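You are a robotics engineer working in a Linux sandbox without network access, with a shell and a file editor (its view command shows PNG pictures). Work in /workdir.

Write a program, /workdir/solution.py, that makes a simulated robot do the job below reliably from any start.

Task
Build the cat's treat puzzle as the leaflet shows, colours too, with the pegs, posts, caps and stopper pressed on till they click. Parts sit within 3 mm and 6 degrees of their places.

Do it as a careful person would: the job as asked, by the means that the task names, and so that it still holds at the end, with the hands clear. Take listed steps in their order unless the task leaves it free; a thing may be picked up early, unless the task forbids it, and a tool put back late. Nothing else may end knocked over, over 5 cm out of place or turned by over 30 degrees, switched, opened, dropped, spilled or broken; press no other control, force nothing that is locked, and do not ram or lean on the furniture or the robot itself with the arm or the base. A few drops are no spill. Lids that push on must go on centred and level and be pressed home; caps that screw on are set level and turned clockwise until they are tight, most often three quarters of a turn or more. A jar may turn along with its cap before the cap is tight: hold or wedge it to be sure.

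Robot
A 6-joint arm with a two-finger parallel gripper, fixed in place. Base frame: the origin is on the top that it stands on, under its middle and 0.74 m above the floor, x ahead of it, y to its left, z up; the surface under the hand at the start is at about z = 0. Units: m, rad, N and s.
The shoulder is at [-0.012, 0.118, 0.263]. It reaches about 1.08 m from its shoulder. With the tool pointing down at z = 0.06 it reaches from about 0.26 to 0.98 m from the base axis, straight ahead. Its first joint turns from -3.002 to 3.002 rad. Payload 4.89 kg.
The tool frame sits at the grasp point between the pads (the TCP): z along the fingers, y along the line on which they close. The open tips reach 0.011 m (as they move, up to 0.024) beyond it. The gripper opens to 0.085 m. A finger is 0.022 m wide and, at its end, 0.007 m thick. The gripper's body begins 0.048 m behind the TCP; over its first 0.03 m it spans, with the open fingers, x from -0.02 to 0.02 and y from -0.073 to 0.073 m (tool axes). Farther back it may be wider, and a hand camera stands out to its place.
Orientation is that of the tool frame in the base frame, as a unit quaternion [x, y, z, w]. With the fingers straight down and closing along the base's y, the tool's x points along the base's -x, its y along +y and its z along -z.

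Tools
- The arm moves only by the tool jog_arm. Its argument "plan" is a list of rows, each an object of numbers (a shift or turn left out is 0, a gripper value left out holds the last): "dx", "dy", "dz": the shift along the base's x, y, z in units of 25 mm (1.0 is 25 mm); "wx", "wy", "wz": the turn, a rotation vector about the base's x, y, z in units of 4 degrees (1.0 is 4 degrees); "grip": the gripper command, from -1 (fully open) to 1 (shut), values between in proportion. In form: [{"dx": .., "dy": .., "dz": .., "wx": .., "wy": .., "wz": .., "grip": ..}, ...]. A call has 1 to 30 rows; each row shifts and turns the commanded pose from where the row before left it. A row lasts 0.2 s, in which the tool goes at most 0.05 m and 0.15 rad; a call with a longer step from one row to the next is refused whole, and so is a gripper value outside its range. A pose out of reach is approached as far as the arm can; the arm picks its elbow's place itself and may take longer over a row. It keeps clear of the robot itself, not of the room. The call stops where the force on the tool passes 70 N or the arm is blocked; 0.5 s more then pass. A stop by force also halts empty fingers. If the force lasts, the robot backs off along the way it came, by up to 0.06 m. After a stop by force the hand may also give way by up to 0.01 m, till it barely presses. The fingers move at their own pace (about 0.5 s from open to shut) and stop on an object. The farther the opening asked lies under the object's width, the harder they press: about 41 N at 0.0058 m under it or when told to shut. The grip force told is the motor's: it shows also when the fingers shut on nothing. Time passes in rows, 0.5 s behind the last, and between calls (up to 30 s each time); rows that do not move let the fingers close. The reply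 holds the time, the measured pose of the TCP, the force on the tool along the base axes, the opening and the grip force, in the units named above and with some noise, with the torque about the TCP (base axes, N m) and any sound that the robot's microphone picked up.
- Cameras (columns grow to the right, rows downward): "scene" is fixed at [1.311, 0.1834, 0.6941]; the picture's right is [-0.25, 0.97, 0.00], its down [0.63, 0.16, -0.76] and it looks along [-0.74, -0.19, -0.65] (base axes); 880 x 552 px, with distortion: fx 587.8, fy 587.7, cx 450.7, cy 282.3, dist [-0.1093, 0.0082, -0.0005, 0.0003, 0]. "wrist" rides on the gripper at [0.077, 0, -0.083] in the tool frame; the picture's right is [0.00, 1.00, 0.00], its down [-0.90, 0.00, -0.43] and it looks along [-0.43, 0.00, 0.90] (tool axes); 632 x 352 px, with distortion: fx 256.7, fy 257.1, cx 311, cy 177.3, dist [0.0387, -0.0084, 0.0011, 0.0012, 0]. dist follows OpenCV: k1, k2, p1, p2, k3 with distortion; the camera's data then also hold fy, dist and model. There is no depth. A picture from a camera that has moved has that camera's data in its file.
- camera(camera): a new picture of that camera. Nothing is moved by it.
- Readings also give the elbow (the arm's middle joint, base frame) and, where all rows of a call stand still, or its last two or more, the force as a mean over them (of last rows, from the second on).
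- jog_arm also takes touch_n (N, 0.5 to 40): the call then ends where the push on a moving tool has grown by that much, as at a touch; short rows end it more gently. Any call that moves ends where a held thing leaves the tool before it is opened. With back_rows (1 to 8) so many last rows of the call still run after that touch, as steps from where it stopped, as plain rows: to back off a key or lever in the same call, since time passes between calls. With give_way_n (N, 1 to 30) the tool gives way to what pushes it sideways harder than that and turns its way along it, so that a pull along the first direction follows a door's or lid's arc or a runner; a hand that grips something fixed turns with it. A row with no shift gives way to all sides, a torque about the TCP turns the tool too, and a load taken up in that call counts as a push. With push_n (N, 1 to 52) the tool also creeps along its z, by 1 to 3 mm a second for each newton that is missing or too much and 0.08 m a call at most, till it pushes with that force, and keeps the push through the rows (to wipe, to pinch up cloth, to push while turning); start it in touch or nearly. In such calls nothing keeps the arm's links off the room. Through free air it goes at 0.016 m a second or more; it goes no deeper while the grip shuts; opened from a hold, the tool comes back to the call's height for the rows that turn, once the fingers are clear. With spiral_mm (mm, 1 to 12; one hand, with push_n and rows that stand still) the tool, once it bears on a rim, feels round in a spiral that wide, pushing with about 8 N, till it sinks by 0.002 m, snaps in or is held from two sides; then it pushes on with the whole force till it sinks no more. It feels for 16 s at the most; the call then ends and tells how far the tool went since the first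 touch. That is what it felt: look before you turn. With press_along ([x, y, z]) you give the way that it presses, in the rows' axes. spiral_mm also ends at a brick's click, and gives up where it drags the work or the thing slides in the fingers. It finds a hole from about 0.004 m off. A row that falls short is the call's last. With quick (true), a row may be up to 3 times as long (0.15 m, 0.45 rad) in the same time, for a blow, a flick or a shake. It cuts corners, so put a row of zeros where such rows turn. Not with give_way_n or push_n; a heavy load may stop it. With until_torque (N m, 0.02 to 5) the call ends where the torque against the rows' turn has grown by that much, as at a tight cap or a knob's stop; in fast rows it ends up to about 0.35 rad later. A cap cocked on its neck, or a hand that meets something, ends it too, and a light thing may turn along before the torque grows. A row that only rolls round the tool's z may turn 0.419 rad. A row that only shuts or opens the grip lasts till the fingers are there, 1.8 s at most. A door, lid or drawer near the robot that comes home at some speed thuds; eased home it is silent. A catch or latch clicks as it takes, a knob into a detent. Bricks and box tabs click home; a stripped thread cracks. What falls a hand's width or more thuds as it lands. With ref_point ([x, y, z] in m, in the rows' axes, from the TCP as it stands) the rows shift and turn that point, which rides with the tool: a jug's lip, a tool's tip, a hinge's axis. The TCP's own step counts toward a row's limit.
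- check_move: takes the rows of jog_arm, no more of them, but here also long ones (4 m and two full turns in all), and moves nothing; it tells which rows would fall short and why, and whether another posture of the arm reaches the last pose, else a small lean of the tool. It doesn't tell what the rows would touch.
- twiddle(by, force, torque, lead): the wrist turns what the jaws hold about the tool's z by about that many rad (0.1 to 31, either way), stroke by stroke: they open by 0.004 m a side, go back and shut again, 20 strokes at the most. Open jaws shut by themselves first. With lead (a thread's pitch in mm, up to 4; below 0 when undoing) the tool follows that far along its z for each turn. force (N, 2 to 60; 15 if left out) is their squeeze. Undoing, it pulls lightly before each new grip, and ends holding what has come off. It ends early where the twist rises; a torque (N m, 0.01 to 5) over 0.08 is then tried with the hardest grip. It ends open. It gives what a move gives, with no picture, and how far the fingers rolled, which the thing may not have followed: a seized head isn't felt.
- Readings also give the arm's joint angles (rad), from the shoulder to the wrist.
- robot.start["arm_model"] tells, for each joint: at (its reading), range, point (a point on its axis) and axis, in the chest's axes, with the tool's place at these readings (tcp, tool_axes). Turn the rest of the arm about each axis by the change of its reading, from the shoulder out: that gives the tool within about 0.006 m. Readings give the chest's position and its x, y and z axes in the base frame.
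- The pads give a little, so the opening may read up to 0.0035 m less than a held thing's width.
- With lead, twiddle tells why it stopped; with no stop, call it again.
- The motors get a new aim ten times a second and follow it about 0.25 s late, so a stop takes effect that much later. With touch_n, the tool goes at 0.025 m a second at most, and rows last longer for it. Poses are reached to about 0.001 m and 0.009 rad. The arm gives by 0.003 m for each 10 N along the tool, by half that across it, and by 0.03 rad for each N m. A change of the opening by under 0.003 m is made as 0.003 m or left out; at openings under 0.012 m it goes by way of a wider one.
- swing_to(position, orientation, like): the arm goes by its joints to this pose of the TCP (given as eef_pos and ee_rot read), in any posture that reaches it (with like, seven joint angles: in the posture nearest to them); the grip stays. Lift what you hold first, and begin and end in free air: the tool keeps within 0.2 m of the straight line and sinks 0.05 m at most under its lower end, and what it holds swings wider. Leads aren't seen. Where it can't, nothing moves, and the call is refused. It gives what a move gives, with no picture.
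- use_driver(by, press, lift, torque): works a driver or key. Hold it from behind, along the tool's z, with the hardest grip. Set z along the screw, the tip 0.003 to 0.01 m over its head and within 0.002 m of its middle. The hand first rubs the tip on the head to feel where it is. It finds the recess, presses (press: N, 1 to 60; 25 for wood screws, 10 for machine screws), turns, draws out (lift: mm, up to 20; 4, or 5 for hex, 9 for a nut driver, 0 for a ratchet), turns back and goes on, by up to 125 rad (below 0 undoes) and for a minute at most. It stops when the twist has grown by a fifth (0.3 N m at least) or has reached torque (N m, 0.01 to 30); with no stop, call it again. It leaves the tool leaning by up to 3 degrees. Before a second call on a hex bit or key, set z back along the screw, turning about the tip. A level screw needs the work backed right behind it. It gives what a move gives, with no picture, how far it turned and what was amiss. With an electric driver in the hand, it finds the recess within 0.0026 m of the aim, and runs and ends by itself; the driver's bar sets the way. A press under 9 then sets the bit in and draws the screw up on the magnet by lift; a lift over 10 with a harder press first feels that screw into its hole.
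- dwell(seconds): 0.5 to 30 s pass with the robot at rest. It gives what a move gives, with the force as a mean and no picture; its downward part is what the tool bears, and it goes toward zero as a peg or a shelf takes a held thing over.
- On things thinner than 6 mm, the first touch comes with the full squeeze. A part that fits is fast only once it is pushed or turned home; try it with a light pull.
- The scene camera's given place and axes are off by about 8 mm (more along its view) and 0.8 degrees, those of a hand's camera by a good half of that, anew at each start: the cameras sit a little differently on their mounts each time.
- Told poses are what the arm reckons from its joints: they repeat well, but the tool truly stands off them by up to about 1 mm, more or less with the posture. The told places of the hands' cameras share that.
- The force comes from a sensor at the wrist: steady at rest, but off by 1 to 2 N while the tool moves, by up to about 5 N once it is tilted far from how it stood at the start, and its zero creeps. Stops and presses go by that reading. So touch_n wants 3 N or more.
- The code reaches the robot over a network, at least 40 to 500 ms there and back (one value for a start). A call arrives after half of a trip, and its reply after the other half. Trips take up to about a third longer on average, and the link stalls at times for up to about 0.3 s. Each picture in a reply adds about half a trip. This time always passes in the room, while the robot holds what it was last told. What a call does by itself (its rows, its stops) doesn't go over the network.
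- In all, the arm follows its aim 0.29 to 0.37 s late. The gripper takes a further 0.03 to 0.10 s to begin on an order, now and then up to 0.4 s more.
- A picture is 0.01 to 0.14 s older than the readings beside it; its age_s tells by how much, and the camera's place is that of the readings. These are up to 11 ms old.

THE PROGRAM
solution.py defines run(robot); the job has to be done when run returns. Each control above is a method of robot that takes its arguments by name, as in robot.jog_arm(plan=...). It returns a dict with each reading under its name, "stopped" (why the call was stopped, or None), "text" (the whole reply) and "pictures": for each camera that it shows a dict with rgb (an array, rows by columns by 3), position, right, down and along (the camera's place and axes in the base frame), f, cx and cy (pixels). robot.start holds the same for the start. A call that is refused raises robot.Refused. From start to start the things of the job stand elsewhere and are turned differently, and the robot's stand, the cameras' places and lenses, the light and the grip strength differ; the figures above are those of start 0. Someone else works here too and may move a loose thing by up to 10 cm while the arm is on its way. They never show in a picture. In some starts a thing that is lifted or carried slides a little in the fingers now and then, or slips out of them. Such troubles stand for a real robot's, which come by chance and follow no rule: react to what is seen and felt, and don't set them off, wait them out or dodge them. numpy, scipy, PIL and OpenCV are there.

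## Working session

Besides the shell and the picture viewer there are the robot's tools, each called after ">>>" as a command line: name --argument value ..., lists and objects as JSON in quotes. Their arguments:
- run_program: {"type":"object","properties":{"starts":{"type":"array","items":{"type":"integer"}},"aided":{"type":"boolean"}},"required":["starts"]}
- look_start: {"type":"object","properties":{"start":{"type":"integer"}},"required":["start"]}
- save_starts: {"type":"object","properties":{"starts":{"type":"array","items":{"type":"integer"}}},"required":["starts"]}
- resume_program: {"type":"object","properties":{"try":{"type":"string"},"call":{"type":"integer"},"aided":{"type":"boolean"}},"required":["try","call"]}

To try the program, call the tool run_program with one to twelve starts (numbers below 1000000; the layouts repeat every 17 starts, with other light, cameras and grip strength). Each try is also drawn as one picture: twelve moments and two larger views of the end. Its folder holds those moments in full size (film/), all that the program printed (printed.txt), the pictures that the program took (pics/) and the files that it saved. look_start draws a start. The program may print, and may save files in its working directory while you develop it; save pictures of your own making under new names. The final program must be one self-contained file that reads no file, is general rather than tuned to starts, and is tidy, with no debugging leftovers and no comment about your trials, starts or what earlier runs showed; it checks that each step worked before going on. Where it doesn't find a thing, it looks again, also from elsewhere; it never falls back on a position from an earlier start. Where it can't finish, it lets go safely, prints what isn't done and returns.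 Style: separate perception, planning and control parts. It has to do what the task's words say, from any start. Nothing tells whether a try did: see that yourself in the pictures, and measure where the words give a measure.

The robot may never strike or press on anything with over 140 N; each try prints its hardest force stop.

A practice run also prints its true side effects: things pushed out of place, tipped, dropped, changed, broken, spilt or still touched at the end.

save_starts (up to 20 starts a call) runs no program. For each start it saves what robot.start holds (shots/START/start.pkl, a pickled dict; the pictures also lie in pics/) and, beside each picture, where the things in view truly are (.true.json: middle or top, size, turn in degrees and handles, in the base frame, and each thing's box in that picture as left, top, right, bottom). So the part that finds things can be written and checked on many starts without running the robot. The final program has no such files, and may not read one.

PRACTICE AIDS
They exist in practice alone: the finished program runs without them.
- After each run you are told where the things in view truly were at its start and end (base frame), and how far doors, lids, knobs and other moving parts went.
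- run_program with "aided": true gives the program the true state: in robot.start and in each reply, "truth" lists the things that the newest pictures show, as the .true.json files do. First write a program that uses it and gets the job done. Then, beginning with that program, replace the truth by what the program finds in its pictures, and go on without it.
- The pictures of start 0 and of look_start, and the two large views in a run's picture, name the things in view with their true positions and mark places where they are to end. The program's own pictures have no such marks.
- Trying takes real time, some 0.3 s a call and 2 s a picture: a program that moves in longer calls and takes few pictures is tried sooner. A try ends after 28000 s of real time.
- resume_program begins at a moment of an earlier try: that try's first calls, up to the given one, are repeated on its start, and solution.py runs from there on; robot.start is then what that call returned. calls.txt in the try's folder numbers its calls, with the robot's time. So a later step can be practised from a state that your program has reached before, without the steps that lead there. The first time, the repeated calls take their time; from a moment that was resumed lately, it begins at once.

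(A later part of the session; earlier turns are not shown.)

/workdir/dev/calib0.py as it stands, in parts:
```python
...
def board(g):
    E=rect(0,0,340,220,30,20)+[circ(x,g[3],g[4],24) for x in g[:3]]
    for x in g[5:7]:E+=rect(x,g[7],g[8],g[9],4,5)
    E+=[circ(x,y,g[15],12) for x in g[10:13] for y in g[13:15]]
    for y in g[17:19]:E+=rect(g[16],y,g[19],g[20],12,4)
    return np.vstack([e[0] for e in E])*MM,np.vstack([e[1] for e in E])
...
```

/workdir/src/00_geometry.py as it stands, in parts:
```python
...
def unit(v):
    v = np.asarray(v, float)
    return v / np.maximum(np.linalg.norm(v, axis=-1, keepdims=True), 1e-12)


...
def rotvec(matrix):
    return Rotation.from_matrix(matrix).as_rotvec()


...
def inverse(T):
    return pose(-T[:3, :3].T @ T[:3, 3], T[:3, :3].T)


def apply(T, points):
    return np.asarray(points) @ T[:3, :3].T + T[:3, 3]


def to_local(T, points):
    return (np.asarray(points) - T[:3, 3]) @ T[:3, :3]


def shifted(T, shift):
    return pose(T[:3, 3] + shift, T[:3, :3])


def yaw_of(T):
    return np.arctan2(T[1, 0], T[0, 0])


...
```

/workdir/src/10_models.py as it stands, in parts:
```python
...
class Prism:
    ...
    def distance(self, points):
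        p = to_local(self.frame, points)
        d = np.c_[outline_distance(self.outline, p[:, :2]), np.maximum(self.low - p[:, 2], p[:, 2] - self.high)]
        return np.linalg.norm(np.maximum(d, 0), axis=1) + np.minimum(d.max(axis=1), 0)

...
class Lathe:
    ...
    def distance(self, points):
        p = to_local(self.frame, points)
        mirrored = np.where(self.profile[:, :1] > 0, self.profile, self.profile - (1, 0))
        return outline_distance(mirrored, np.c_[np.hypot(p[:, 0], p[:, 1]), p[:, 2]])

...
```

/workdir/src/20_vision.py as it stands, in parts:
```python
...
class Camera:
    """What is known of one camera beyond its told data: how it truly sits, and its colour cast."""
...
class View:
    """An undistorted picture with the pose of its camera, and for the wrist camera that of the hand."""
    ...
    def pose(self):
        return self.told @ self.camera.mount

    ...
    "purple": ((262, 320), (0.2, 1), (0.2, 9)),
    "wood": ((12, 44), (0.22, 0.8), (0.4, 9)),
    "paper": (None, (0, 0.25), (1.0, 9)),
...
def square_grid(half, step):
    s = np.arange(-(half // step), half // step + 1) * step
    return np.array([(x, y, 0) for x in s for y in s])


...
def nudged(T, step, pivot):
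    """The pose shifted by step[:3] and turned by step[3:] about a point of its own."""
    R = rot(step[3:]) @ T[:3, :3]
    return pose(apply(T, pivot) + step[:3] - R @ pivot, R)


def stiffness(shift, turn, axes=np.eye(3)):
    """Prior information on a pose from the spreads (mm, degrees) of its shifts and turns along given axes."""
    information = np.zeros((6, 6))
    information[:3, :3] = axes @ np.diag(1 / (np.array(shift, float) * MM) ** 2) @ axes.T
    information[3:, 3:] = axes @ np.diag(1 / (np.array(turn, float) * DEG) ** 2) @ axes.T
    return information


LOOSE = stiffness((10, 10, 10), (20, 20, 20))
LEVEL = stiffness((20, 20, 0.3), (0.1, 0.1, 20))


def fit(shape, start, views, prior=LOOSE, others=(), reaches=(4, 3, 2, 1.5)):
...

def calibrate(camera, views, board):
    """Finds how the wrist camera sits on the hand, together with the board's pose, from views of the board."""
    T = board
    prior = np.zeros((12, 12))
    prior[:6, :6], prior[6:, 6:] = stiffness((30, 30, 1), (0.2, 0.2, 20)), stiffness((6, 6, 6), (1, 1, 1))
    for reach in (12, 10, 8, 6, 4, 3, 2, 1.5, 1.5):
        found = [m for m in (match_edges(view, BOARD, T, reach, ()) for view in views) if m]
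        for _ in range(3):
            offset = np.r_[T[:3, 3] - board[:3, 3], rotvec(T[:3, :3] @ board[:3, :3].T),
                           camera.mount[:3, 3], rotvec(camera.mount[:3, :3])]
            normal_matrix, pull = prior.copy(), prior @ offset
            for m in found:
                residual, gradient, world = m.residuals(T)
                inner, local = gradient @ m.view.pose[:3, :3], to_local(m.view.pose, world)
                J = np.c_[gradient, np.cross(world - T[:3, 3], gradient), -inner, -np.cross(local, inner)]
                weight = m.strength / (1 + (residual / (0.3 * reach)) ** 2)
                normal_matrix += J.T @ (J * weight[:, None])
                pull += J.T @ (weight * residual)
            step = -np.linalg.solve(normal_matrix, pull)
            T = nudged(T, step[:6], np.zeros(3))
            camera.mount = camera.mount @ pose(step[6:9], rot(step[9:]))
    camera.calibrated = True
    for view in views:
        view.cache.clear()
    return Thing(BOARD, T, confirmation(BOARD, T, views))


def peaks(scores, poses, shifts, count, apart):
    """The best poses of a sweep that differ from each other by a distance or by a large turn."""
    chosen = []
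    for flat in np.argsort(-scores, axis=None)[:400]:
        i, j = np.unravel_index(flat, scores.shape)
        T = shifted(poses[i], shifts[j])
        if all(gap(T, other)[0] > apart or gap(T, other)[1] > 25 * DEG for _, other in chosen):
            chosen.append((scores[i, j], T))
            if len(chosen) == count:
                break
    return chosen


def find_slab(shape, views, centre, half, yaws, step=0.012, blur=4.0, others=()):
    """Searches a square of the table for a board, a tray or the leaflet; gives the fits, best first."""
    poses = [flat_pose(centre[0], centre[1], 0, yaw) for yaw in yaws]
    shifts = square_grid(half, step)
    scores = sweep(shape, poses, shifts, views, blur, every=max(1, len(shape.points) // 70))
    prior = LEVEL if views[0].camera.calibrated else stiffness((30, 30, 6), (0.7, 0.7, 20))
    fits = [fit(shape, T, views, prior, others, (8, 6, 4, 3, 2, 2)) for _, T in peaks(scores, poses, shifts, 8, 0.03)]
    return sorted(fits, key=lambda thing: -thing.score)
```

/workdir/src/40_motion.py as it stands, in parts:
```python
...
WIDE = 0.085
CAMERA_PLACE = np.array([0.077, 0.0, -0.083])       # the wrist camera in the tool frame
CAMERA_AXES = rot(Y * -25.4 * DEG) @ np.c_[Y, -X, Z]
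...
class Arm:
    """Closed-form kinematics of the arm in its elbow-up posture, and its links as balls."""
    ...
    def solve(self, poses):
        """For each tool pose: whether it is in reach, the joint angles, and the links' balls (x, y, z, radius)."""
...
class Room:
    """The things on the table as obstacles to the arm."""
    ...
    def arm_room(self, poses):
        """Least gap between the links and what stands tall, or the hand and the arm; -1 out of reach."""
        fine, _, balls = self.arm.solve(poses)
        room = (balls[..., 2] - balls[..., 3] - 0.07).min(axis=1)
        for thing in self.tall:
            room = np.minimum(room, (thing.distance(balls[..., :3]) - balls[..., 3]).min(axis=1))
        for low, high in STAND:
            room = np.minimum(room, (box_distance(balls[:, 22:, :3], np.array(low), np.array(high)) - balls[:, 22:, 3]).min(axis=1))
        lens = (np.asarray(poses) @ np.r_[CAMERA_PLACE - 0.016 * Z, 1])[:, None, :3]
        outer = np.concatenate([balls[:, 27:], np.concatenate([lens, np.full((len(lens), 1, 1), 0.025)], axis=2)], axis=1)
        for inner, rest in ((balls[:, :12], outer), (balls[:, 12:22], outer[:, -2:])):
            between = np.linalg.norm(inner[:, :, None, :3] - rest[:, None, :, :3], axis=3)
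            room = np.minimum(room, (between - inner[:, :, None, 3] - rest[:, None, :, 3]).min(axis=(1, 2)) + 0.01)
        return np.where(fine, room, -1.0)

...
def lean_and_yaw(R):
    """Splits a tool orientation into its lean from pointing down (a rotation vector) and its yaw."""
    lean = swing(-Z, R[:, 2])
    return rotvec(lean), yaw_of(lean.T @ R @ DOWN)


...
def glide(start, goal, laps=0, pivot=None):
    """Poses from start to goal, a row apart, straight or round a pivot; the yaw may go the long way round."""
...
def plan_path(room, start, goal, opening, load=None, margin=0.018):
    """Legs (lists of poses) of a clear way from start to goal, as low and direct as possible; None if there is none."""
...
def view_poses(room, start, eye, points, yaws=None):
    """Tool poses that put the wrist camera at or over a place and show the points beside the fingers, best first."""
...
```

View /workdir/dev/z.png

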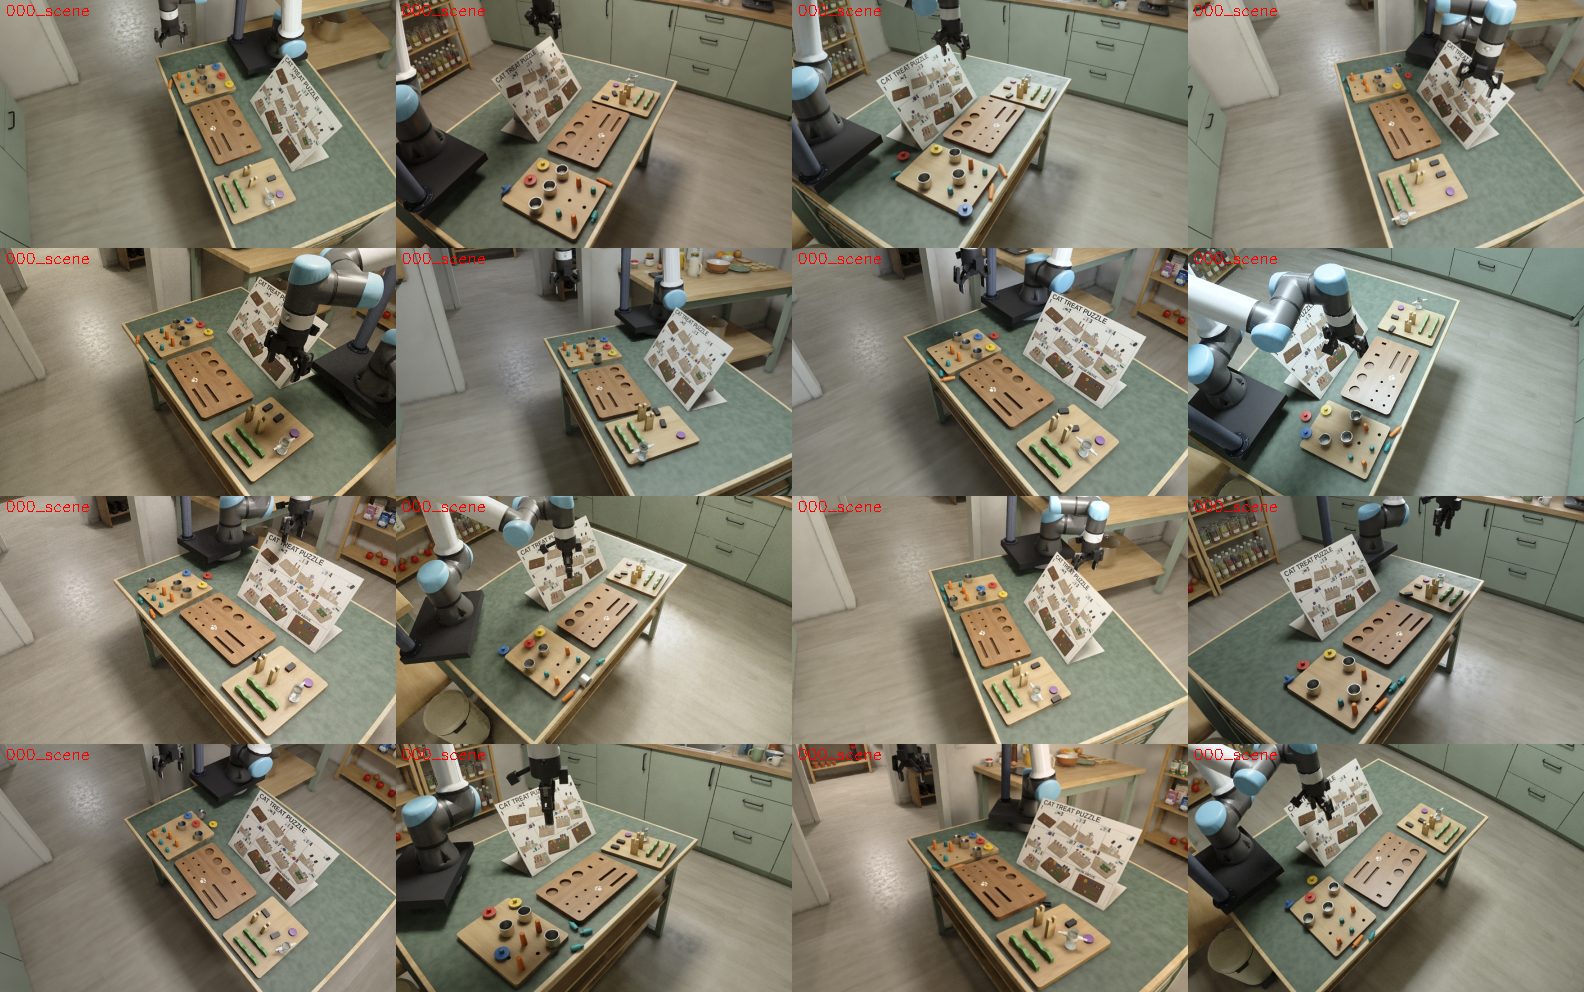

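```bash
cd /workdir
cat > dev/build.sh <<'E'
cd /workdir
cat src/*.py > solution.py
for h in "$@"; do cat dev/$h.py >> solution.py; done
python -c "import ast;ast.parse(open('/workdir/solution.py').read())" && wc -l solution.py
E
cat > dev/hook.py <<'E'


import pickle, time, traceback
class Recorder:
    def __init__(self, robot):
        self.robot, self.Refused, self.start = robot, robot.Refused, robot.start
        self.file, self.count, self.waited, self.t0 = open("log.pkl", "wb"), 0, 0.0, time.time()
        self.save("start", {}, robot.start)
    def save(self, name, args, reply):
        if isinstance(reply, dict):
            reply = dict(reply)
            reply["pictures"] = {c: {**p, "rgb": cv2.imencode(".png", p["rgb"], [cv2.IMWRITE_PNG_COMPRESSION, 1])[1]} for c, p in (reply.get("pictures") or {}).items()}
        pickle.dump((name, args, reply), self.file); self.file.flush()
    def __getattr__(self, name):
        def call(**args):
            t = time.time(); self.count += 1
            try:
                reply = getattr(self.robot, name)(**args)
            except self.robot.Refused as e:
                self.save(name, args, "refused " + str(e)); print("REFUSED", name, e); raise
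            self.waited += time.time() - t
            self.save(name, args, reply)
            return reply
        return call
_run, _print = run, print
def run(robot):
    global print
    rec = Recorder(robot)
    print = lambda *a: _print(f"[{rec.count}]", *a, flush=True)
    np.set_printoptions(suppress=True, linewidth=160, precision=2)
    try:
        _run(rec)
    except Exception:
        _print(traceback.format_exc())
    _print(f"calls {rec.count} real {time.time()-rec.t0:.0f}s waited {rec.waited:.0f}s began {time.strftime('%H:%M:%S', time.gmtime(rec.t0))}")
E
cat >> dev/lib.py <<'E'
def load_log(path):
    if os.path.isdir(path): path+='/log.pkl'
    out=[]
    with open(path,'rb') as f:
        while True:
            try: out.append(pickle.load(f))
            except Exception: return out
def decoded(reply):
    return {**reply,'pictures':{c:{**p,'rgb':cv2.imdecode(p['rgb'],1)} for c,p in reply['pictures'].items()}}
class EndOfLog(BaseException): pass
class Replay:
    class Refused(Exception): pass
    def __init__(s,path,until=None): s.log=load_log(path)[:until]; s.start=decoded(s.log[0][2]); s.count=0
    def __getattr__(s,name):
        def call(**a):
            s.count+=1
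            if s.count>=len(s.log) or s.log[s.count][0]!=name: raise EndOfLog(f'{s.count} {name}')
            r=s.log[s.count][2]
            if isinstance(r,str): raise s.Refused(r)
            return decoded(r)
        return call
def rundir(n): return glob.glob(f'/workdir/runs/{int(n):03d}_*')[0]
E
cat > src/60_control.py <<'E'


# ======================================================================================
# Control: the arm, the fingers and the cameras
# ======================================================================================

STILL = {"dx": 0.0}


class Setback(Exception):
    """A step did not work and has to be planned anew."""


class Hand:
    """Moves the arm and the fingers, takes pictures, and keeps the newest readings."""

    def __init__(self, robot):
        self.robot = robot
        self.arm = Arm(robot.start["arm_model"], np.array(robot.start["chest position"]))
        self.wrist_camera, self.scene_camera = Camera(), Camera()
        self.mounts = []
        self.clicked = False
        self._note(robot.start)

    def _note(self, reply):
        self.reply = reply
        self.tool = pose(reply["eef_pos"], Rotation.from_quat(reply["ee_rot"]).as_matrix())
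        self.opening = round(reply["width"], 4)
        self.force = np.array(reply.get("mean force") or reply["ft_force"])
        self.clicked = self.clicked or "snap" in str(reply.get("heard"))

    def _rows(self, legs):
        rows, last = [], self.tool
        for leg in legs:
            rows += [STILL] * (2 if rows else 0)
            for T in leg:
                step = np.r_[(T[:3, 3] - last[:3, 3]) / 0.025, rotvec(T[:3, :3] @ last[:3, :3].T) / (4 * DEG)]
                rows.append(dict(zip(("dx", "dy", "dz", "wx", "wy", "wz"), step.tolist())))
                last = T
        return rows

    def _jog(self, rows, **options):
        """Runs rows; tells whether they all ran."""
        for first in range(0, len(rows), 30):
            try:
                self._note(self.robot.jog_arm(plan=rows[first:first + 30], **options))
            except self.robot.Refused as refusal:
                raise Setback(f"a move was refused ({refusal})") from None
            if self.reply["stopped"]:
                return False
        return True

    def follow(self, legs):
        """Runs through free air along legs of poses, pausing at the corners between them."""
        if not self._jog(self._rows(legs) + [STILL]):
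            raise Setback(f"a move was stopped ({self.reply['stopped']})")
        if legs and gap(self.tool, legs[-1][-1])[0] > 0.03:
            raise Setback("a move fell short")

    def set_opening(self, opening):
        self._jog([{"grip": float(np.clip(1 - 2 * opening / WIDE, -1, 1))}])

    def wrist_view(self):
        picture = self.robot.camera(camera="wrist")["pictures"]["wrist"]
        view = View(picture, self.wrist_camera, self.tool, self.opening)
        self.mounts.append(inverse(self.tool) @ view.told)
        return view

    def scene_view(self):
        return View(self.robot.camera(camera="scene")["pictures"]["scene"], self.scene_camera)
E
cat > src/70_job.py <<'E'


# ======================================================================================
# Control: the job
# ======================================================================================

HIGH = 0.40                     # a height of the TCP that clears everything on the table


class Job:
    def __init__(self, robot):
        self.hand = Hand(robot)
        self.board = self.leaflet = None
        self.trays = []

    def room(self):
        return Room(self.hand.arm, [t for t in (self.board, self.leaflet, *self.trays) if t])

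    def go(self, goals):
        room = self.room()
        for goal in itertools.islice(goals, 12):
            legs = plan_path(room, self.hand.tool, goal, self.hand.opening)
            if legs is not None:
                self.hand.follow(legs)
                return goal
        raise Setback("there is no clear way for the arm")

    def look(self, eye, points, yaws=None):
        self.go(view_poses(self.room(), self.hand.tool, eye, points, yaws))
        return self.hand.wrist_view()

    def looks(self, wishes):
        views = []
        for wish in wishes:
            try:
                views.append(self.look(*wish))
            except Setback as e:
                print("no view", e)
        return views

    def board_guesses(self):
        yaws = np.arange(0, 360, 4) * DEG
        for guess in find_slab(BOARD, [self.hand.scene_view()], (0.35, 0), 0.8, yaws, 0.009, count=12)[:3]:
            yield guess.pose[:3, 3]
        for bearing in np.array([0, -40, 40, -80, 80, -120, 120]) * DEG:
            yield 0.6 * np.array([np.cos(bearing), np.sin(bearing), 0])

    def find_board(self):
        for place in self.board_guesses():
            views = self.looks([(np.r_[place[:2], HIGH + 0.09], square_grid(0.15, 0.15) + place)])
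            if views:
                best = find_slab(BOARD, views, place, 0.3, np.arange(0, 360, 4) * DEG, 0.008, 3.0)[0]
                print("board", best.score, best.pose[:3, 3], yaw_of(best.pose) / DEG)
                if best.score > 0.45:
                    return best, views[0]
        raise Setback("the board was not found")

    def survey(self):
        hand = self.hand
        hand.follow([glide(hand.tool, shifted(hand.tool, Z * max(HIGH - hand.tool[2, 3], 0.01)))])
        self.board, first = self.find_board()
        top = apply(self.board.pose, BOARD.core)
        yaw, roll = lean_and_yaw(hand.tool[:3, :3])[1], hand.arm.solve([hand.tool])[1][0, 5]
        turns = yaw + np.sign(roll) * np.array([80, 160, 240]) * DEG
        views = [first] + self.looks([(self.board.centre + rot(Z * t) @ (-0.08, 0, HIGH + 0.05), top, [t]) for t in turns])
        self.board = calibrate(hand.wrist_camera, views, self.board.pose)
        print("calibrated", self.board.score, self.board.pose[:3, 3], hand.wrist_camera.mount[:3, 3] / MM)
        scene = hand.scene_view()
        calibrate(hand.scene_camera, [scene], self.board.pose, FIXED, stiffness((12, 12, 20), (1.2, 1.2, 1.2)))
        leaflets = find_slab(LEAFLET, views + [scene], self.board.centre, 0.45, np.arange(0, 360, 4) * DEG, 0.009)
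        self.leaflet = leaflets[0]
        print("leaflet", [round(t.score, 2) for t in leaflets], to_local(self.board.pose, self.leaflet.pose[:3, 3]) / MM)
        for tray in find_slab(TRAY, views, self.board.centre, 0.5, np.arange(0, 180, 4) * DEG, 0.009, 3.0, [self.leaflet], 16):
            if tray.score > 0.4 and all(gap(tray.pose, t.pose)[0] > 0.2 for t in [self.board] + self.trays):
                self.trays.append(tray)
                print("tray", tray.score, to_local(self.board.pose, tray.pose[:3, 3]) / MM, yaw_of(inverse(self.board.pose) @ tray.pose) / DEG)
        face = self.leaflet.pose @ LEAFLET.frame
        plan = apply(face, square_grid(0.05, 0.05) + np.r_[PLAN_CENTRE * MM, 0])
        near = [(apply(self.board.pose, (x, y, z)), apply(self.board.pose, square_grid(0.06, 0.06) + (x * 0.6, 0, 0.02)), [t])
                for (x, y, z), t in zip(((-0.12, -0.03, 0.17), (0.0, -0.07, 0.22), (0.12, -0.03, 0.2)), turns[::-1] + 0.3 * np.sign(roll))]
        views += self.looks(near + [(plan.mean(axis=0) + 0.17 * unit(face[:3, 2] + 0.7 * Z), plan)])
        self.board = calibrate(hand.wrist_camera, views, self.board.pose)
        print("calibrated", self.board.score, self.board.pose[:3, 3], hand.wrist_camera.mount[:3, 3] / MM)
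        for tray in sorted(self.trays, key=lambda t: np.linalg.norm(t.centre - hand.tool[:3, 3])):
            corners = np.array([(-1, -1, 0), (-1, 1, 0), (1, 1, 0), (1, -1, 0)])
            self.looks([(apply(tray.pose, c * (0.08, 0.11, 0) + 0.25 * Z), apply(tray.pose, square_grid(0.12, 0.06) + c * (0.03, 0.05, 0)))
                        for c in corners])
        goal = shifted(hand.tool, (0.0, 0.01, -0.03))
        for k in range(3):
            goal = nudged(goal, np.r_[0.02, 0.01, 0, 0.1, -0.05, 0.3] * (-1) ** k, np.zeros(3))
            for _ in range(4):
                hand.follow([glide(hand.tool, goal)])
                print("error", (hand.tool[:3, 3] - goal[:3, 3]) / MM, rotvec(hand.tool[:3, :3] @ goal[:3, :3].T) / DEG)
        print("mounts", np.mean([m[:3, 3] for m in hand.mounts], axis=0) / MM, np.std([m[:3, 3] for m in hand.mounts], axis=0) / MM)


def run(robot):
    Job(robot).survey()
E
python - <<'E'
import re
p='/workdir/src/20_vision.py';s=open(p).read()
s=s.replace('''LEVEL = stiffness((20, 20, 0.3), (0.1, 0.1, 20))
''','''LEVEL = stiffness((20, 20, 0.3), (0.1, 0.1, 20))
FIXED = stiffness((0.05, 0.05, 0.05), (0.01, 0.01, 0.01))
''')
s=s.replace('''def calibrate(camera, views, board):
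    """Finds how the wrist camera sits on the hand, together with the board's pose, from views of the board."""
    T = board
    prior = np.zeros((12, 12))
    prior[:6, :6], prior[6:, 6:] = stiffness((30, 30, 1), (0.2, 0.2, 20)), stiffness((6, 6, 6), (1, 1, 1))
    for reach in (12, 10, 8, 6, 4, 3, 2, 1.5, 1.5):
''','''def calibrate(camera, views, board, board_prior=stiffness((30, 30, 1), (0.2, 0.2, 20)),
              mount_prior=stiffness((6, 6, 6), (1, 1, 1))):
    """Finds how a camera truly sits, together with the board's pose, from views of the board."""
    T = board
    prior = np.zeros((12, 12))
    prior[:6, :6], prior[6:, 6:] = board_prior, mount_prior
    for reach in (12, 10, 8, 6, 4, 3, 2, 1.5, 1.5)[3 if camera.calibrated else 0:]:
''')
s=s.replace("step=0.012, blur=4.0, others=()):","step=0.009, blur=4.0, others=(), count=8):").replace("peaks(scores, poses, shifts, 8, 0.03)","peaks(scores, poses, shifts, count, 0.03)")
s=s.replace("np.argsort(-scores, axis=None)[:400]","np.argsort(-scores, axis=None)[:60 * count]")
s=s.replace('"wood": ((12, 44), (0.22, 0.8), (0.4, 9))','"wood": ((8, 50), (0.12, 0.85), (0.3, 9))')
open(p,'w').write(s)
p='/workdir/src/40_motion.py';s=open(p).read()
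s=s.replace('''            room = np.minimum(room, (thing.distance(balls[..., :3]) - balls[..., 3]).min(axis=1))
''','''            room = np.minimum(room, (thing.distance(balls[:, 3:, :3]) - balls[:, 3:, 3]).min(axis=1))
''')
s=s.replace("CAMERA_PLACE = np.array([0.077, 0.0, -0.083])","CAMERA_PLACE = np.array([0.077, 0.0, -0.0825])")
open(p,'w').write(s)
E
sh dev/build.sh hook
```

```text
1230 solution.py
```

>>> run_program --starts '[1,5]' --aided true

```text
start 1: the program ran to its end; ended at 81 s after 36 calls; force stops 0; side effects: none; picture: runs/009_start1/film.png
truly, at the start (base frame, m): cat puzzle board middle [0.375, -0.434, 0.011], turned 2.0 degrees; treat cup middle [-0.001, -0.41, 0.035], turned 0.0 degrees; red cup cover middle [0.072, -0.327, 0.031], turned 0.0 degrees; treat cup middle [0.077, -0.428, 0.035], turned -60.0 degrees; yellow cup cover middle [0.141, -0.311, 0.031], turned -141.0 degrees; treat cup middle [0.145, -0.41, 0.035], turned 0.0 degrees; blue cup cover middle [-0.001, -0.327, 0.031], turned 0.0 degrees; wavy fence middle [0.703, -0.547, 0.026], turned 0.0 degrees; wavy fence middle [0.702, -0.497, 0.026], turned 0.0 degrees; treat tube middle [0.771, -0.407, 0.05], turned 179.0 degrees; tall peg middle [0.012, -0.537, 0.036], turned 0.0 degrees; short peg middle [0.012, -0.483, 0.026], turned 0.0 degrees; tall peg middle [0.016, -0.588, 0.008], turned -105.0 degrees; short peg middle [0.072, -0.537, 0.026], turned 0.0 degrees; tall peg middle [0.132, -0.483, 0.036], turned 0.0 degrees; short peg middle [0.072, -0.483, 0.026], turned 76.0 degrees
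truly, at the end (base frame, m): cat puzzle board middle [0.375, -0.434, 0.011], turned 2.0 degrees; treat cup middle [-0.001, -0.41, 0.035], turned 0.0 degrees; red cup cover middle [0.072, -0.327, 0.031], turned 0.0 degrees; treat cup middle [0.077, -0.428, 0.035], turned -60.0 degrees; yellow cup cover middle [0.141, -0.311, 0.031], turned -141.0 degrees; treat cup middle [0.145, -0.41, 0.035], turned 0.0 degrees; blue cup cover middle [-0.001, -0.327, 0.031], turned 0.0 degrees; wavy fence middle [0.703, -0.547, 0.026], turned 0.0 degrees; wavy fence middle [0.702, -0.497, 0.026], turned 0.0 degrees; treat tube middle [0.771, -0.407, 0.05], turned 179.0 degrees; tall peg middle [0.012, -0.537, 0.036], turned 0.0 degrees; short peg middle [0.012, -0.483, 0.026], turned 0.0 degrees; tall peg middle [0.016, -0.588, 0.008], turned -105.0 degrees; short peg middle [0.072, -0.537, 0.026], turned 0.0 degrees; tall peg middle [0.132, -0.483, 0.036], turned 0.0 degrees; short peg middle [0.072, -0.483, 0.026], turned 76.0 degrees
[4] board 0.9352959808165573 [ 0.38 -0.43  0.  ] 1.1880329468363273
[10] calibrated 0.9532537149119163 [ 0.37 -0.43  0.  ] [-0.84  1.53  0.63]
[11] leaflet [np.float64(0.66), np.float64(0.49), np.float64(0.44), np.float64(0.41), np.float64(0.38), np.float64(0.38), np.float64(0.36), np.float64(0.22)] [100.06 186.83  -2.21]
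[11] tray 0.8821796033229623 [-302.82   16.87   -1.14] 178.3859292253176
[19] calibrated 0.9529742248841612 [ 0.37 -0.43 -0.  ] [-3.37 -0.21  3.72]
[24] no view a move fell short
[24] no view there is no clear way for the arm
[25] error [-0.3 -0.1 -0.6] [0.23 0.23 0.15]
[26] error [ 0.2 -0.3  0.2] [-0.27 -0.07  0.23]
[27] error [ 0.2  0.6 -0.2] [-0.06  0.04 -0.37]
[28] error [-0.1 -0.3 -0.1] [ 0.36 -0.07  0.14]
[29] error [3.7 1.8 0.1] [ 0.93 -0.26  2.77]
[30] error [3.7 1.8 0.1] [ 0.93 -0.26  2.77]
[31] error [3.7 1.8 0.1] [ 0.93 -0.26  2.77]
[32] error [3.7 1.8 0.1] [ 0.93 -0.26  2.77]
[33] error [-0.4 -0.3  0.5] [-0.04 -0.15  0.09]
[34] error [-0.4  0.  -0.3] [-0.04 -0.15  0.09]
[35] error [0.8 0.5 0.4] [0.18 0.39 0.05]
[36] error [-0.6 -0.3  0. ] [-0.15 -0.11  0.09]
[36] mounts [ 76.88   0.07 -82.32] [0.33 0.23 0.19]
calls 36 real 74s waited 63s began 18:34:48

start 5: the program ran to its end; ended at 68 s after 39 calls; force stops 0; side effects: none; picture: runs/009_start5/film.png
truly, at the start (base frame, m): cat puzzle board middle [0.502, -0.423, 0.011], turned 86.0 degrees; treat cup middle [0.44, -0.803, 0.035], turned 148.0 degrees; red cup cover middle [0.335, -0.747, 0.031], turned 11.0 degrees; treat cup middle [0.449, -0.74, 0.035], turned 89.0 degrees; yellow cup cover middle [0.335, -0.673, 0.031], turned 180.0 degrees; treat cup middle [0.467, -0.662, 0.035], turned -50.0 degrees; blue cup cover middle [0.365, -0.812, 0.031], turned 89.0 degrees; wavy fence middle [0.598, -0.102, 0.026], turned 92.0 degrees; wavy fence middle [0.548, -0.104, 0.026], turned 92.0 degrees; treat tube middle [0.481, -0.026, 0.05], turned 175.0 degrees; tall peg middle [0.638, -0.828, 0.008], turned -39.0 degrees; short peg middle [0.521, -0.801, 0.026],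 turned 89.0 degrees; tall peg middle [0.522, -0.741, 0.036], turned 89.0 degrees; short peg middle [0.643, -0.644, 0.009], turned -69.0 degrees; tall peg middle [0.523, -0.681, 0.036], turned 89.0 degrees; short peg middle [0.577, -0.682, 0.026], turned 89.0 degrees
truly, at the end (base frame, m): cat puzzle board middle [0.502, -0.423, 0.011], turned 86.0 degrees; treat cup middle [0.44, -0.803, 0.035], turned 148.0 degrees; red cup cover middle [0.335, -0.747, 0.031], turned 11.0 degrees; treat cup middle [0.449, -0.74, 0.035], turned 89.0 degrees; yellow cup cover middle [0.335, -0.673, 0.031], turned 180.0 degrees; treat cup middle [0.467, -0.662, 0.035], turned -50.0 degrees; blue cup cover middle [0.365, -0.812, 0.031], turned 89.0 degrees; wavy fence middle [0.598, -0.102, 0.026], turned 92.0 degrees; wavy fence middle [0.548, -0.104, 0.026], turned 92.0 degrees; treat tube middle [0.481, -0.026, 0.05], turned 175.0 degrees; tall peg middle [0.638, -0.828, 0.008], turned -39.0 degrees; short peg middle [0.521, -0.801, 0.026], turned 89.0 degrees; tall peg middle [0.522, -0.741, 0.036], turned 89.0 degrees; short peg middle [0.643, -0.644, 0.009], turned -69.0 degrees; tall peg middle [0.523, -0.681, 0.036], turned 89.0 degrees; short peg middle [0.577, -0.682, 0.026], turned 89.0 degrees
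[4] board 0.9451420733544996 [ 0.5  -0.43 -0.  ] 85.44377370668
[10] calibrated 0.9526756721282318 [ 0.5  -0.42 -0.  ] [ 4.21 -0.29 -1.62]
[11] leaflet [np.float64(0.64), np.float64(0.42), np.float64(0.4), np.float64(0.38), np.float64(0.37), np.float64(0.37), np.float64(0.22), np.float64(0.22)] [-36.6  236.12   3.09]
[11] tray 0.7874392628052596 [-317.34   13.72    2.62] 3.485177300747764
[19] calibrated 0.9482162973770439 [ 0.5  -0.42 -0.  ] [ 5.62  1.64 -1.99]
[28] error [-0.2 -0.2  0.1] [-0.06 -0.03  0.21]
[29] error [-0.3 -0.3  0.2] [-0.05 -0.03  0.11]
[30] error [0.2 0.4 0.2] [-0.04  0.   -0.4 ]
[31] error [-0.2 -0.5 -0.9] [-0.05 -0.03  0.11]
[32] error [0.  0.1 0.5] [ 0.3  -0.13 -0.11]
[33] error [0.1 0.2 0.4] [-0.19  0.17 -0.11]
[34] error [ 0.2  0.2 -1. ] [-0.19  0.17 -0.11]
[35] error [-0.3 -0.7  0.2] [ 0.3  -0.13  0.36]
[36] error [0.5 0.6 0.7] [-0.15 -0.06 -0.21]
[37] error [-0.1 -0.4 -0.5] [-0.16 -0.09  0.2 ]
[38] error [ 0.5  0.2 -0.4] [0.07 0.43 0.24]
[39] error [-0.4 -0.4  0.2] [ 0.28 -0.35 -0.32]
[39] mounts [ 76.81  -0.02 -82.39] [0.24 0.3  0.16]
calls 39 real 68s waited 57s began 18:34:48
```

```bash
cd /workdir; cat > dev/a.py <<'E'
exec(open('/workdir/dev/lib.py').read())
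for run in ('runs/009_start1','runs/009_start5'):
    L=load_log(run);r=L[0][2];C=pose(r['eef_pos'],Rotation.from_quat(r['ee_rot']).as_matrix())
    arm=Arm(r['arm_model'],np.array(r['chest position']))
    for i,(n,a,r) in enumerate(L):
        if n!='jog_arm': continue
        for row in a['plan']:
            C=pose(C[:3,3]+np.array([row.get(k,0) for k in('dx','dy','dz')])*.025,rot(np.array([row.get(k,0) for k in('wx','wy','wz')])*4*DEG)@C[:3,:3])
        T=pose(r['eef_pos'],Rotation.from_quat(r['ee_rot']).as_matrix())
        ex=[(k,v) for k,v in r.items() if k not in ('text','clock','eef_pos','ee_rot','ft_force','ft_torque','width','finger_force','joint angles','elbow','chest position','chest axes','truth','pictures',"joints allow a turn about the tool's z of",'mean force') and v is not None]
        print(i,len(a['plan']),r['clock'],(T[:3,3]-C[:3,3])/MM,rotvec(T[:3,:3]@C[:3,:3].T)/DEG,np.array(r['joint angles'])[[0,1,3,4,5,6]].tolist(),ex)
E
python dev/a.py
```

```text
1 4 1.8 [0.  0.1 0.1] [-0.11  0.    0.  ] [-1.859, 0.127, 1.552, 1.679, 1.571, -1.857] []
3 10 8.4 [0.49 0.68 0.31] [-0.09  0.04 -0.06] [-1.0, -0.047, 1.689, 1.768, 1.817, -2.059] []
5 12 13.5 [-0.08 -0.27  0.08] [ 0.19 -0.13 -0.05] [-1.18, 0.105, 1.63, 1.67, 1.637, -0.827] []
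7 11 17.8 [-0.48 -0.65 -0.45] [0.03 0.08 0.1 ] [-1.203, 0.103, 1.628, 1.646, 1.527, 0.543] []
9 11 21.9 [ 0.35 -0.21  0.51] [-0.13 -0.22 -0.06] [-1.213, 0.065, 1.696, 1.799, 1.48, 1.936] []
12 8 32.5 [ 0.36 -1.23  0.35] [0.06 0.11 0.17] [-1.749, 0.271, 2.29, 2.407, 1.1, 1.714] []
14 12 36.9 [ 0.66 -0.89 -0.5 ] [ 0.04 -0.04 -0.19] [-1.386, 0.698, 1.48, 1.627, 1.333, 0.646] []
16 12 41.3 [ 0.36 -0.96 -0.6 ] [ 0.02  0.02 -0.09] [-0.955, 0.913, 1.124, 1.489, 1.756, -0.243] []
18 11 45.6 [ 0.09 -0.22 -1.46] [-0.04  0.12 -0.01] [-0.689, 0.778, 1.335, 1.606, 1.363, -1.292] []
20 21 52.2 [ 0.1  -1.11 -0.18] [-0.13 -0.2   0.04] [-1.761, -0.14, 2.309, 2.131, 1.613, 0.325] []
22 16 57.5 [ 0.79 -1.3  -0.2 ] [ 0.04 -0.   -0.01] [-1.758, 0.152, 2.189, 2.337, 1.566, 2.423] []
24 4 60.2 [59.24 -3.33 -7.18] [0.5  7.88 1.81] [-2.002, 0.117, 2.196, 2.26, 1.403, 2.213] [('out of reach, approached as far as the arm can', "row 2 (row 2: the arm would meet the robot's body; short by 0.016 m and 0.035 rad)")]
25 4 63.2 [58.94 -3.43 -7.78] [-1.7   7.66  2.71] [-1.958, 0.195, 2.164, 2.154, 1.436, 1.953] []
26 2 64.8 [59.14 -3.73 -7.58] [-1.98  7.62  2.88] [-1.96, 0.19, 2.169, 2.161, 1.429, 1.948] []
27 2 66.4 [59.34 -3.13 -7.78] [-1.98  7.66  2.55] [-1.962, 0.19, 2.171, 2.161, 1.429, 1.957] []
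28 2 68.0 [59.24 -3.43 -7.88] [-1.69  7.56  2.72] [-1.96, 0.195, 2.161, 2.149, 1.431, 1.95] []
29 4 69.7 [62.94 -1.63 -7.78] [1.53 7.69 4.74] [-2.002, 0.161, 2.241, 2.327, 1.408, 2.164] [('out of reach, approached as far as the arm can', "row 3 (row 3: the arm would meet the robot's body; short by 0.004 m and 0.052 rad)")]
30 2 71.1 [66.64  0.17 -7.68] [2.65 7.43 7.44] [-2.002, 0.161, 2.241, 2.327, 1.41, 2.164] [('out of reach, approached as far as the arm can', "row 1 (row 1: the arm would meet the robot's body; short by 0.004 m and 0.052 rad)")]
31 2 72.6 [70.34  1.97 -7.58] [ 3.77  7.17 10.13] [-2.002, 0.161, 2.241, 2.327, 1.41, 2.164] [('out of reach, approached as far as the arm can', "row 1 (row 1: the arm would meet the robot's body; short by 0.004 m and 0.052 rad)")]
32 2 74.0 [74.04  3.77 -7.48] [ 4.89  6.91 12.83] [-2.002, 0.161, 2.241, 2.327, 1.41, 2.164] [('out of reach, approached as far as the arm can', "row 1 (row 1: the arm would meet the robot's body; short by 0.004 m and 0.052 rad)")]
33 3 75.9 [73.64  3.47 -6.98] [ 2.49  6.59 13.67] [-1.962, 0.19, 2.168, 2.155, 1.429, 1.95] []
34 2 77.5 [73.24  3.47 -7.28] [ 2.47  6.43 13.77] [-1.962, 0.192, 2.169, 2.159, 1.429, 1.95] []
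35 2 79.1 [74.04  3.97 -6.88] [ 2.74  6.78 13.81] [-1.957, 0.19, 2.168, 2.157, 1.436, 1.958] []
36 2 80.8 [73.44  3.67 -6.88] [ 2.49  6.74 13.89] [-1.963, 0.192, 2.168, 2.157, 1.429, 1.95] []
1 4 1.6 [ 0.1  0.4 -0.1] [0. 0. 0.] [-0.674, -0.248, 1.902, 1.656, 1.571, -0.674] []
3 8 7.0 [-0.02  0.4  -0.39] [-0.1   0.16  0.06] [-0.826, 0.379, 1.14, 1.456, 1.841, -1.34] []
5 12 11.1 [ 0.32  0.21 -0.45] [ 0.05 -0.06 -0.  ] [-0.986, 0.304, 1.396, 1.609, 1.58, -0.113] []
7 11 14.3 [ 0.22 -0.09 -0.3 ] [-0.1  -0.23 -0.08] [-1.009, 0.281, 1.443, 1.696, 1.478, 1.258] []
9 11 17.7 [ 0.42  0.21 -0.66] [ 0.14  0.04 -0.06] [-0.998, 0.258, 1.501, 1.838, 1.524, 2.667] []
12 8 26.8 [ 0.7   0.48 -0.54] [ 0.2  -0.03 -0.2 ] [-1.101, 0.625, 1.693, 2.222, 1.499, 2.887] []
14 11 30.1 [ 0.92 -0.1  -0.  ] [ 0.1   0.04 -0.18] [-1.03, 0.562, 1.567, 1.957, 1.534, 1.583] []
16 11 33.4 [ 1.14 -0.51 -0.02] [-0.    0.06 -0.05] [-0.819, 0.593, 1.597, 1.981, 1.726, 0.429] []
18 9 36.3 [ 1.37 -0.42  0.65] [ 0.16 -0.24  0.04] [-1.264, 0.262, 2.166, 2.232, 1.71, 1.094] []
20 13 40.4 [1.53 0.47 0.15] [-0.15  0.07 -0.21] [-1.187, 1.162, 0.405, 1.564, 1.574, 2.733] []
22 6 42.7 [ 1.59  0.67 -0.  ] [-0.16 -0.01  0.19] [-1.504, 0.75, 1.148, 1.988, 1.204, 2.491] []
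24 24 48.7 [1.73 0.31 0.56] [-0.13  0.11  0.14] [-1.29, 0.833, 1.101, 1.937, 1.574, -0.452] []
26 13 52.4 [0.73 0.84 0.33] [ 0.02 -0.17 -0.01] [-1.162, 0.967, 0.78, 1.735, 1.574, 1.255] []
28 4 54.3 [0.53 0.64 0.43] [ 0.02 -0.19  0.19] [-1.152, 1.019, 0.742, 1.667, 1.501, 0.956] []
29 2 55.5 [0.23 0.34 0.63] [-0.03 -0.22  0.3 ] [-1.152, 1.019, 0.742, 1.669, 1.501, 0.958] []
30 2 56.6 [0.43 0.74 0.83] [-0.08 -0.21 -0.11] [-1.15, 1.018, 0.745, 1.67, 1.501, 0.967] []
31 2 57.9 [ 0.23  0.24 -0.07] [-0.13 -0.24  0.  ] [-1.152, 1.019, 0.744, 1.67, 1.501, 0.958] []
32 4 59.5 [0.23 0.34 0.43] [ 0.1  -0.32 -0.08] [-1.159, 0.962, 0.866, 1.813, 1.569, 1.26] []
33 2 60.6 [0.33 0.54 0.83] [-0.09 -0.15 -0.18] [-1.155, 0.96, 0.873, 1.822, 1.576, 1.262] []
34 2 61.8 [ 0.53  0.74 -0.17] [-0.27  0.02 -0.29] [-1.155, 0.962, 0.874, 1.824, 1.576, 1.262] []
35 2 63.0 [0.23 0.04 0.03] [ 0.02 -0.11  0.07] [-1.159, 0.963, 0.864, 1.813, 1.569, 1.25] []
36 4 64.7 [0.73 0.64 0.73] [-0.1  -0.17 -0.14] [-1.15, 1.016, 0.745, 1.672, 1.501, 0.965] []
37 2 65.9 [0.63 0.24 0.23] [-0.26 -0.26  0.06] [-1.152, 1.019, 0.744, 1.67, 1.503, 0.956] []
38 2 67.0 [ 1.13  0.44 -0.17] [-0.18  0.18  0.3 ] [-1.148, 1.025, 0.731, 1.658, 1.506, 0.96] []
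39 2 68.2 [0.73 0.04 0.03] [ 0.09 -0.17 -0.02] [-1.154, 1.021, 0.737, 1.662, 1.494, 0.962] []
```

```bash
cd /workdir; cat > solution.py <<'E'
import numpy as np
from scipy.spatial.transform import Rotation as R
def run(robot):
    r=robot.jog_arm(plan=[{'dz':1,'wz':2,'wx':1}]*3+[{'dx':0}]*2)
    for key,step in (('dx',.008),('dz',.008),('wz',.025),('wy',.025)):
        p0=np.array(r['eef_pos']);q0=R.from_quat(r['ee_rot']);out=[]
        for k in range(12):
            r=robot.jog_arm(plan=[{key:step}])
            out.append(np.r_[(r['eef_pos']-p0)*1e3,np.degrees((R.from_quat(r['ee_rot'])*q0.inv()).as_rotvec())])
        print(key);print(np.round(np.array(out).T,2).tolist())
    p0=np.array(r['eef_pos']);out=[]
    for k in range(5):
        r=robot.jog_arm(plan=[{'dx':.104,'dy':.1049}]*20)
        out.append((r['eef_pos']-p0)*1e3-np.array([.104,.1049,0])*500)
        p0=np.array(r['eef_pos'])
    print(np.round(out,2).tolist())
    print(robot.check_move(plan=[{'dx':40}]))
    print(robot.check_move(plan=[{'dx':1}]))
E
```

```text
(no output)
```

>>> run_program --starts '[5]' --aided true

```text
start 5: the program crashed; ended at 0 s after 1 calls; force stops 0; side effects: none; picture: runs/010_start5/film.png
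truly, at the start (base frame, m): cat puzzle board middle [0.502, -0.423, 0.011], turned 86.0 degrees; treat cup middle [0.44, -0.803, 0.035], turned 148.0 degrees; red cup cover middle [0.335, -0.747, 0.031], turned 11.0 degrees; treat cup middle [0.449, -0.74, 0.035], turned 89.0 degrees; yellow cup cover middle [0.335, -0.673, 0.031], turned 180.0 degrees; treat cup middle [0.467, -0.662, 0.035], turned -50.0 degrees; blue cup cover middle [0.365, -0.812, 0.031], turned 89.0 degrees; wavy fence middle [0.598, -0.102, 0.026], turned 92.0 degrees; wavy fence middle [0.548, -0.104, 0.026], turned 92.0 degrees; treat tube middle [0.481, -0.026, 0.05], turned 175.0 degrees; tall peg middle [0.638, -0.828, 0.008], turned -39.0 degrees; short peg middle [0.521, -0.801, 0.026], turned 89.0 degrees; tall peg middle [0.522, -0.741, 0.036], turned 89.0 degrees; short peg middle [0.643, -0.644, 0.009], turned -69.0 degrees; tall peg middle [0.523, -0.681, 0.036], turned 89.0 degrees; short peg middle [0.577, -0.682, 0.026], turned 89.0 degrees
truly, at the end (base frame, m): cat puzzle board middle [0.502, -0.423, 0.011], turned 86.0 degrees; treat cup middle [0.44, -0.803, 0.035], turned 148.0 degrees; red cup cover middle [0.335, -0.747, 0.031], turned 11.0 degrees; treat cup middle [0.449, -0.74, 0.035], turned 89.0 degrees; yellow cup cover middle [0.335, -0.673, 0.031], turned 180.0 degrees; treat cup middle [0.467, -0.662, 0.035], turned -50.0 degrees; blue cup cover middle [0.365, -0.812, 0.031], turned 89.0 degrees; wavy fence middle [0.598, -0.102, 0.026], turned 92.0 degrees; wavy fence middle [0.548, -0.104, 0.026], turned 92.0 degrees; treat tube middle [0.481, -0.026, 0.05], turned 175.0 degrees; tall peg middle [0.638, -0.828, 0.008], turned -39.0 degrees; short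 peg middle [0.521, -0.801, 0.026], turned 89.0 degrees; tall peg middle [0.522, -0.741, 0.036], turned 89.0 degrees; short peg middle [0.643, -0.644, 0.009], turned -69.0 degrees; tall peg middle [0.523, -0.681, 0.036], turned 89.0 degrees; short peg middle [0.577, -0.682, 0.026], turned 89.0 degrees
Traceback (most recent call last):
  File "solution.py", line 4, in run
    r=robot.jog_arm(plan=[{'dz':1,'wz':2,'wx':1}]*3+[{'dx':0}]*2)
Refused: row 1 steps farther than a row can; nothing moved
```

```bash
cd /workdir; sed -i "s/'wz':2,'wx':1/'wz':1.5,'wx':1/" solution.py
```

```text
(no output)
```

>>> run_program --starts '[5]' --aided true

```text
start 5: the program ran to its end; ended at 74 s after 56 calls; force stops 0; side effects: none; picture: runs/011_start5/film.png
truly, at the start (base frame, m): cat puzzle board middle [0.502, -0.423, 0.011], turned 86.0 degrees; treat cup middle [0.44, -0.803, 0.035], turned 148.0 degrees; red cup cover middle [0.335, -0.747, 0.031], turned 11.0 degrees; treat cup middle [0.449, -0.74, 0.035], turned 89.0 degrees; yellow cup cover middle [0.335, -0.673, 0.031], turned 180.0 degrees; treat cup middle [0.467, -0.662, 0.035], turned -50.0 degrees; blue cup cover middle [0.365, -0.812, 0.031], turned 89.0 degrees; wavy fence middle [0.598, -0.102, 0.026], turned 92.0 degrees; wavy fence middle [0.548, -0.104, 0.026], turned 92.0 degrees; treat tube middle [0.481, -0.026, 0.05], turned 175.0 degrees; tall peg middle [0.638, -0.828, 0.008], turned -39.0 degrees; short peg middle [0.521, -0.801, 0.026], turned 89.0 degrees; tall peg middle [0.522, -0.741, 0.036], turned 89.0 degrees; short peg middle [0.643, -0.644, 0.009], turned -69.0 degrees; tall peg middle [0.523, -0.681, 0.036], turned 89.0 degrees; short peg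 middle [0.577, -0.682, 0.026], turned 89.0 degrees
truly, at the end (base frame, m): cat puzzle board middle [0.502, -0.423, 0.011], turned 86.0 degrees; treat cup middle [0.44, -0.803, 0.035], turned 148.0 degrees; red cup cover middle [0.335, -0.747, 0.031], turned 11.0 degrees; treat cup middle [0.449, -0.74, 0.035], turned 89.0 degrees; yellow cup cover middle [0.335, -0.673, 0.031], turned 180.0 degrees; treat cup middle [0.467, -0.662, 0.035], turned -50.0 degrees; blue cup cover middle [0.365, -0.812, 0.031], turned 89.0 degrees; wavy fence middle [0.598, -0.102, 0.026], turned 92.0 degrees; wavy fence middle [0.548, -0.104, 0.026], turned 92.0 degrees; tall peg middle [0.638, -0.828, 0.008], turned -39.0 degrees; short peg middle [0.521, -0.801, 0.026], turned 89.0 degrees; tall peg middle [0.522, -0.741, 0.036], turned 89.0 degrees; short peg middle [0.643, -0.644, 0.009], turned -69.0 degrees; tall peg middle [0.523, -0.681, 0.036], turned 89.0 degrees; short peg middle [0.577, -0.682, 0.026], turned 89.0 degrees; forked post middle [0.493, -0.176, 0.049], turned 92.0 degrees
6], 'size': [0.018, 0.018, 0.04], 'yaw': 89.0, 'tilt': 0, 'foot_top_z': [0.006, 0.046]}], 'pictures': {}}
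{'stopped': None, 'text': 'every row is in reach', 'every row is in reach': '', 'truth': [{'name': 'cat puzzle board', 'centre': [0.502, -0.423, 0.011], 'size': [0.34, 0.22, 0.022], 'yaw': 86.0, 'tilt': 0, 'foot_top_z': [0.0, 0.022]}, {'name': 'treat cup', 'centre': [0.44, -0.803, 0.035], 'size': [0.042, 0.042, 0.034], 'yaw': 148.0, 'tilt': 0, 'foot_top_z': [0.018, 0.052]}, {'name': 'red cup cover', 'centre': [0.335, -0.747, 0.031], 'size': [0.044, 0.044, 0.026], 'yaw': 11.0, 'tilt': 0, 'foot_top_z': [0.018, 0.044]}, {'name': 'treat cup', 'centre': [0.449, -0.74, 0.035], 'size': [0.042, 0.042, 0.034], 'yaw': 89.0, 'tilt': 0, 'foot_top_z': [0.018, 0.052]}, {'name': 'yellow cup cover', 'centre': [0.335, -0.673, 0.031], 'size': [0.044, 0.044, 0.026], 'yaw': 180.0, 'tilt': 0, 'foot_top_z': [0.018, 0.044]}, {'name': 'treat cup', 'centre': [0.467, -0.662, 0.035], 'size': [0.042, 0.042, 0.034], 'yaw': -50.0, 'tilt': 0, 'foot_top_z': [0.018, 0.052]}, {'name': 'blue cup cover', 'centre': [0.365, -0.812, 0.031], 'size': [0.044, 0.044, 0.026], 'yaw': 89.0, 'tilt': 0, 'foot_top_z': [0.018, 0.044]}, {'name': 'wavy fence', 'centre': [0.598, -0.102, 0.026], 'size': [0.128, 0.012, 0.04], 'yaw': 92.0, 'tilt': 0, 'foot_top_z': [0.006, 0.046]}, {'name': 'wavy fence', 'centre': [0.548, -0.104, 0.026], 'size': [0.128, 0.012, 0.04], 'yaw': 92.0, 'tilt': 0, 'foot_top_z': [0.006, 0.046]}, {'name': 'treat tube', 'centre': [0.481, -0.026, 0.05], 'size': [0.082, 0.032, 0.064], 'yaw': 175.0, 'tilt': 0, 'foot_top_z': [0.018, 0.082]}, {'name': 'tall peg', 'centre': [0.638, -0.828, 0.008], 'size': [0.018, 0.018, 0.06], 'yaw': -39.0, 'tilt': 93, 'foot_top_z': [-0.004, 0.021]}, {'name': 'short peg', 'centre': [0.521, -0.801, 0.026], 'size': [0.018, 0.018, 0.04], 'yaw': 89.0, 'tilt': 0, 'foot_top_z': [0.006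, 0.046]}, {'name': 'tall peg', 'centre': [0.522, -0.741, 0.036], 'size': [0.018, 0.018, 0.06], 'yaw': 89.0, 'tilt': 0, 'foot_top_z': [0.006, 0.066]}, {'name': 'short peg', 'centre': [0.643, -0.644, 0.009], 'size': [0.018, 0.018, 0.04], 'yaw': -69.0, 'tilt': 90, 'foot_top_z': [0.0, 0.018]}, {'name': 'tall peg', 'centre': [0.523, -0.681, 0.036], 'size': [0.018, 0.018, 0.06], 'yaw': 89.0, 'tilt': 0, 'foot_top_z': [0.006, 0.066]}, {'name': 'short peg', 'centre': [0.577, -0.682, 0.026], 'size': [0.018, 0.018, 0.04], 'yaw': 89.0, 'tilt': 0, 'foot_top_z': [0.006, 0.046]}], 'pictures': {}}
```

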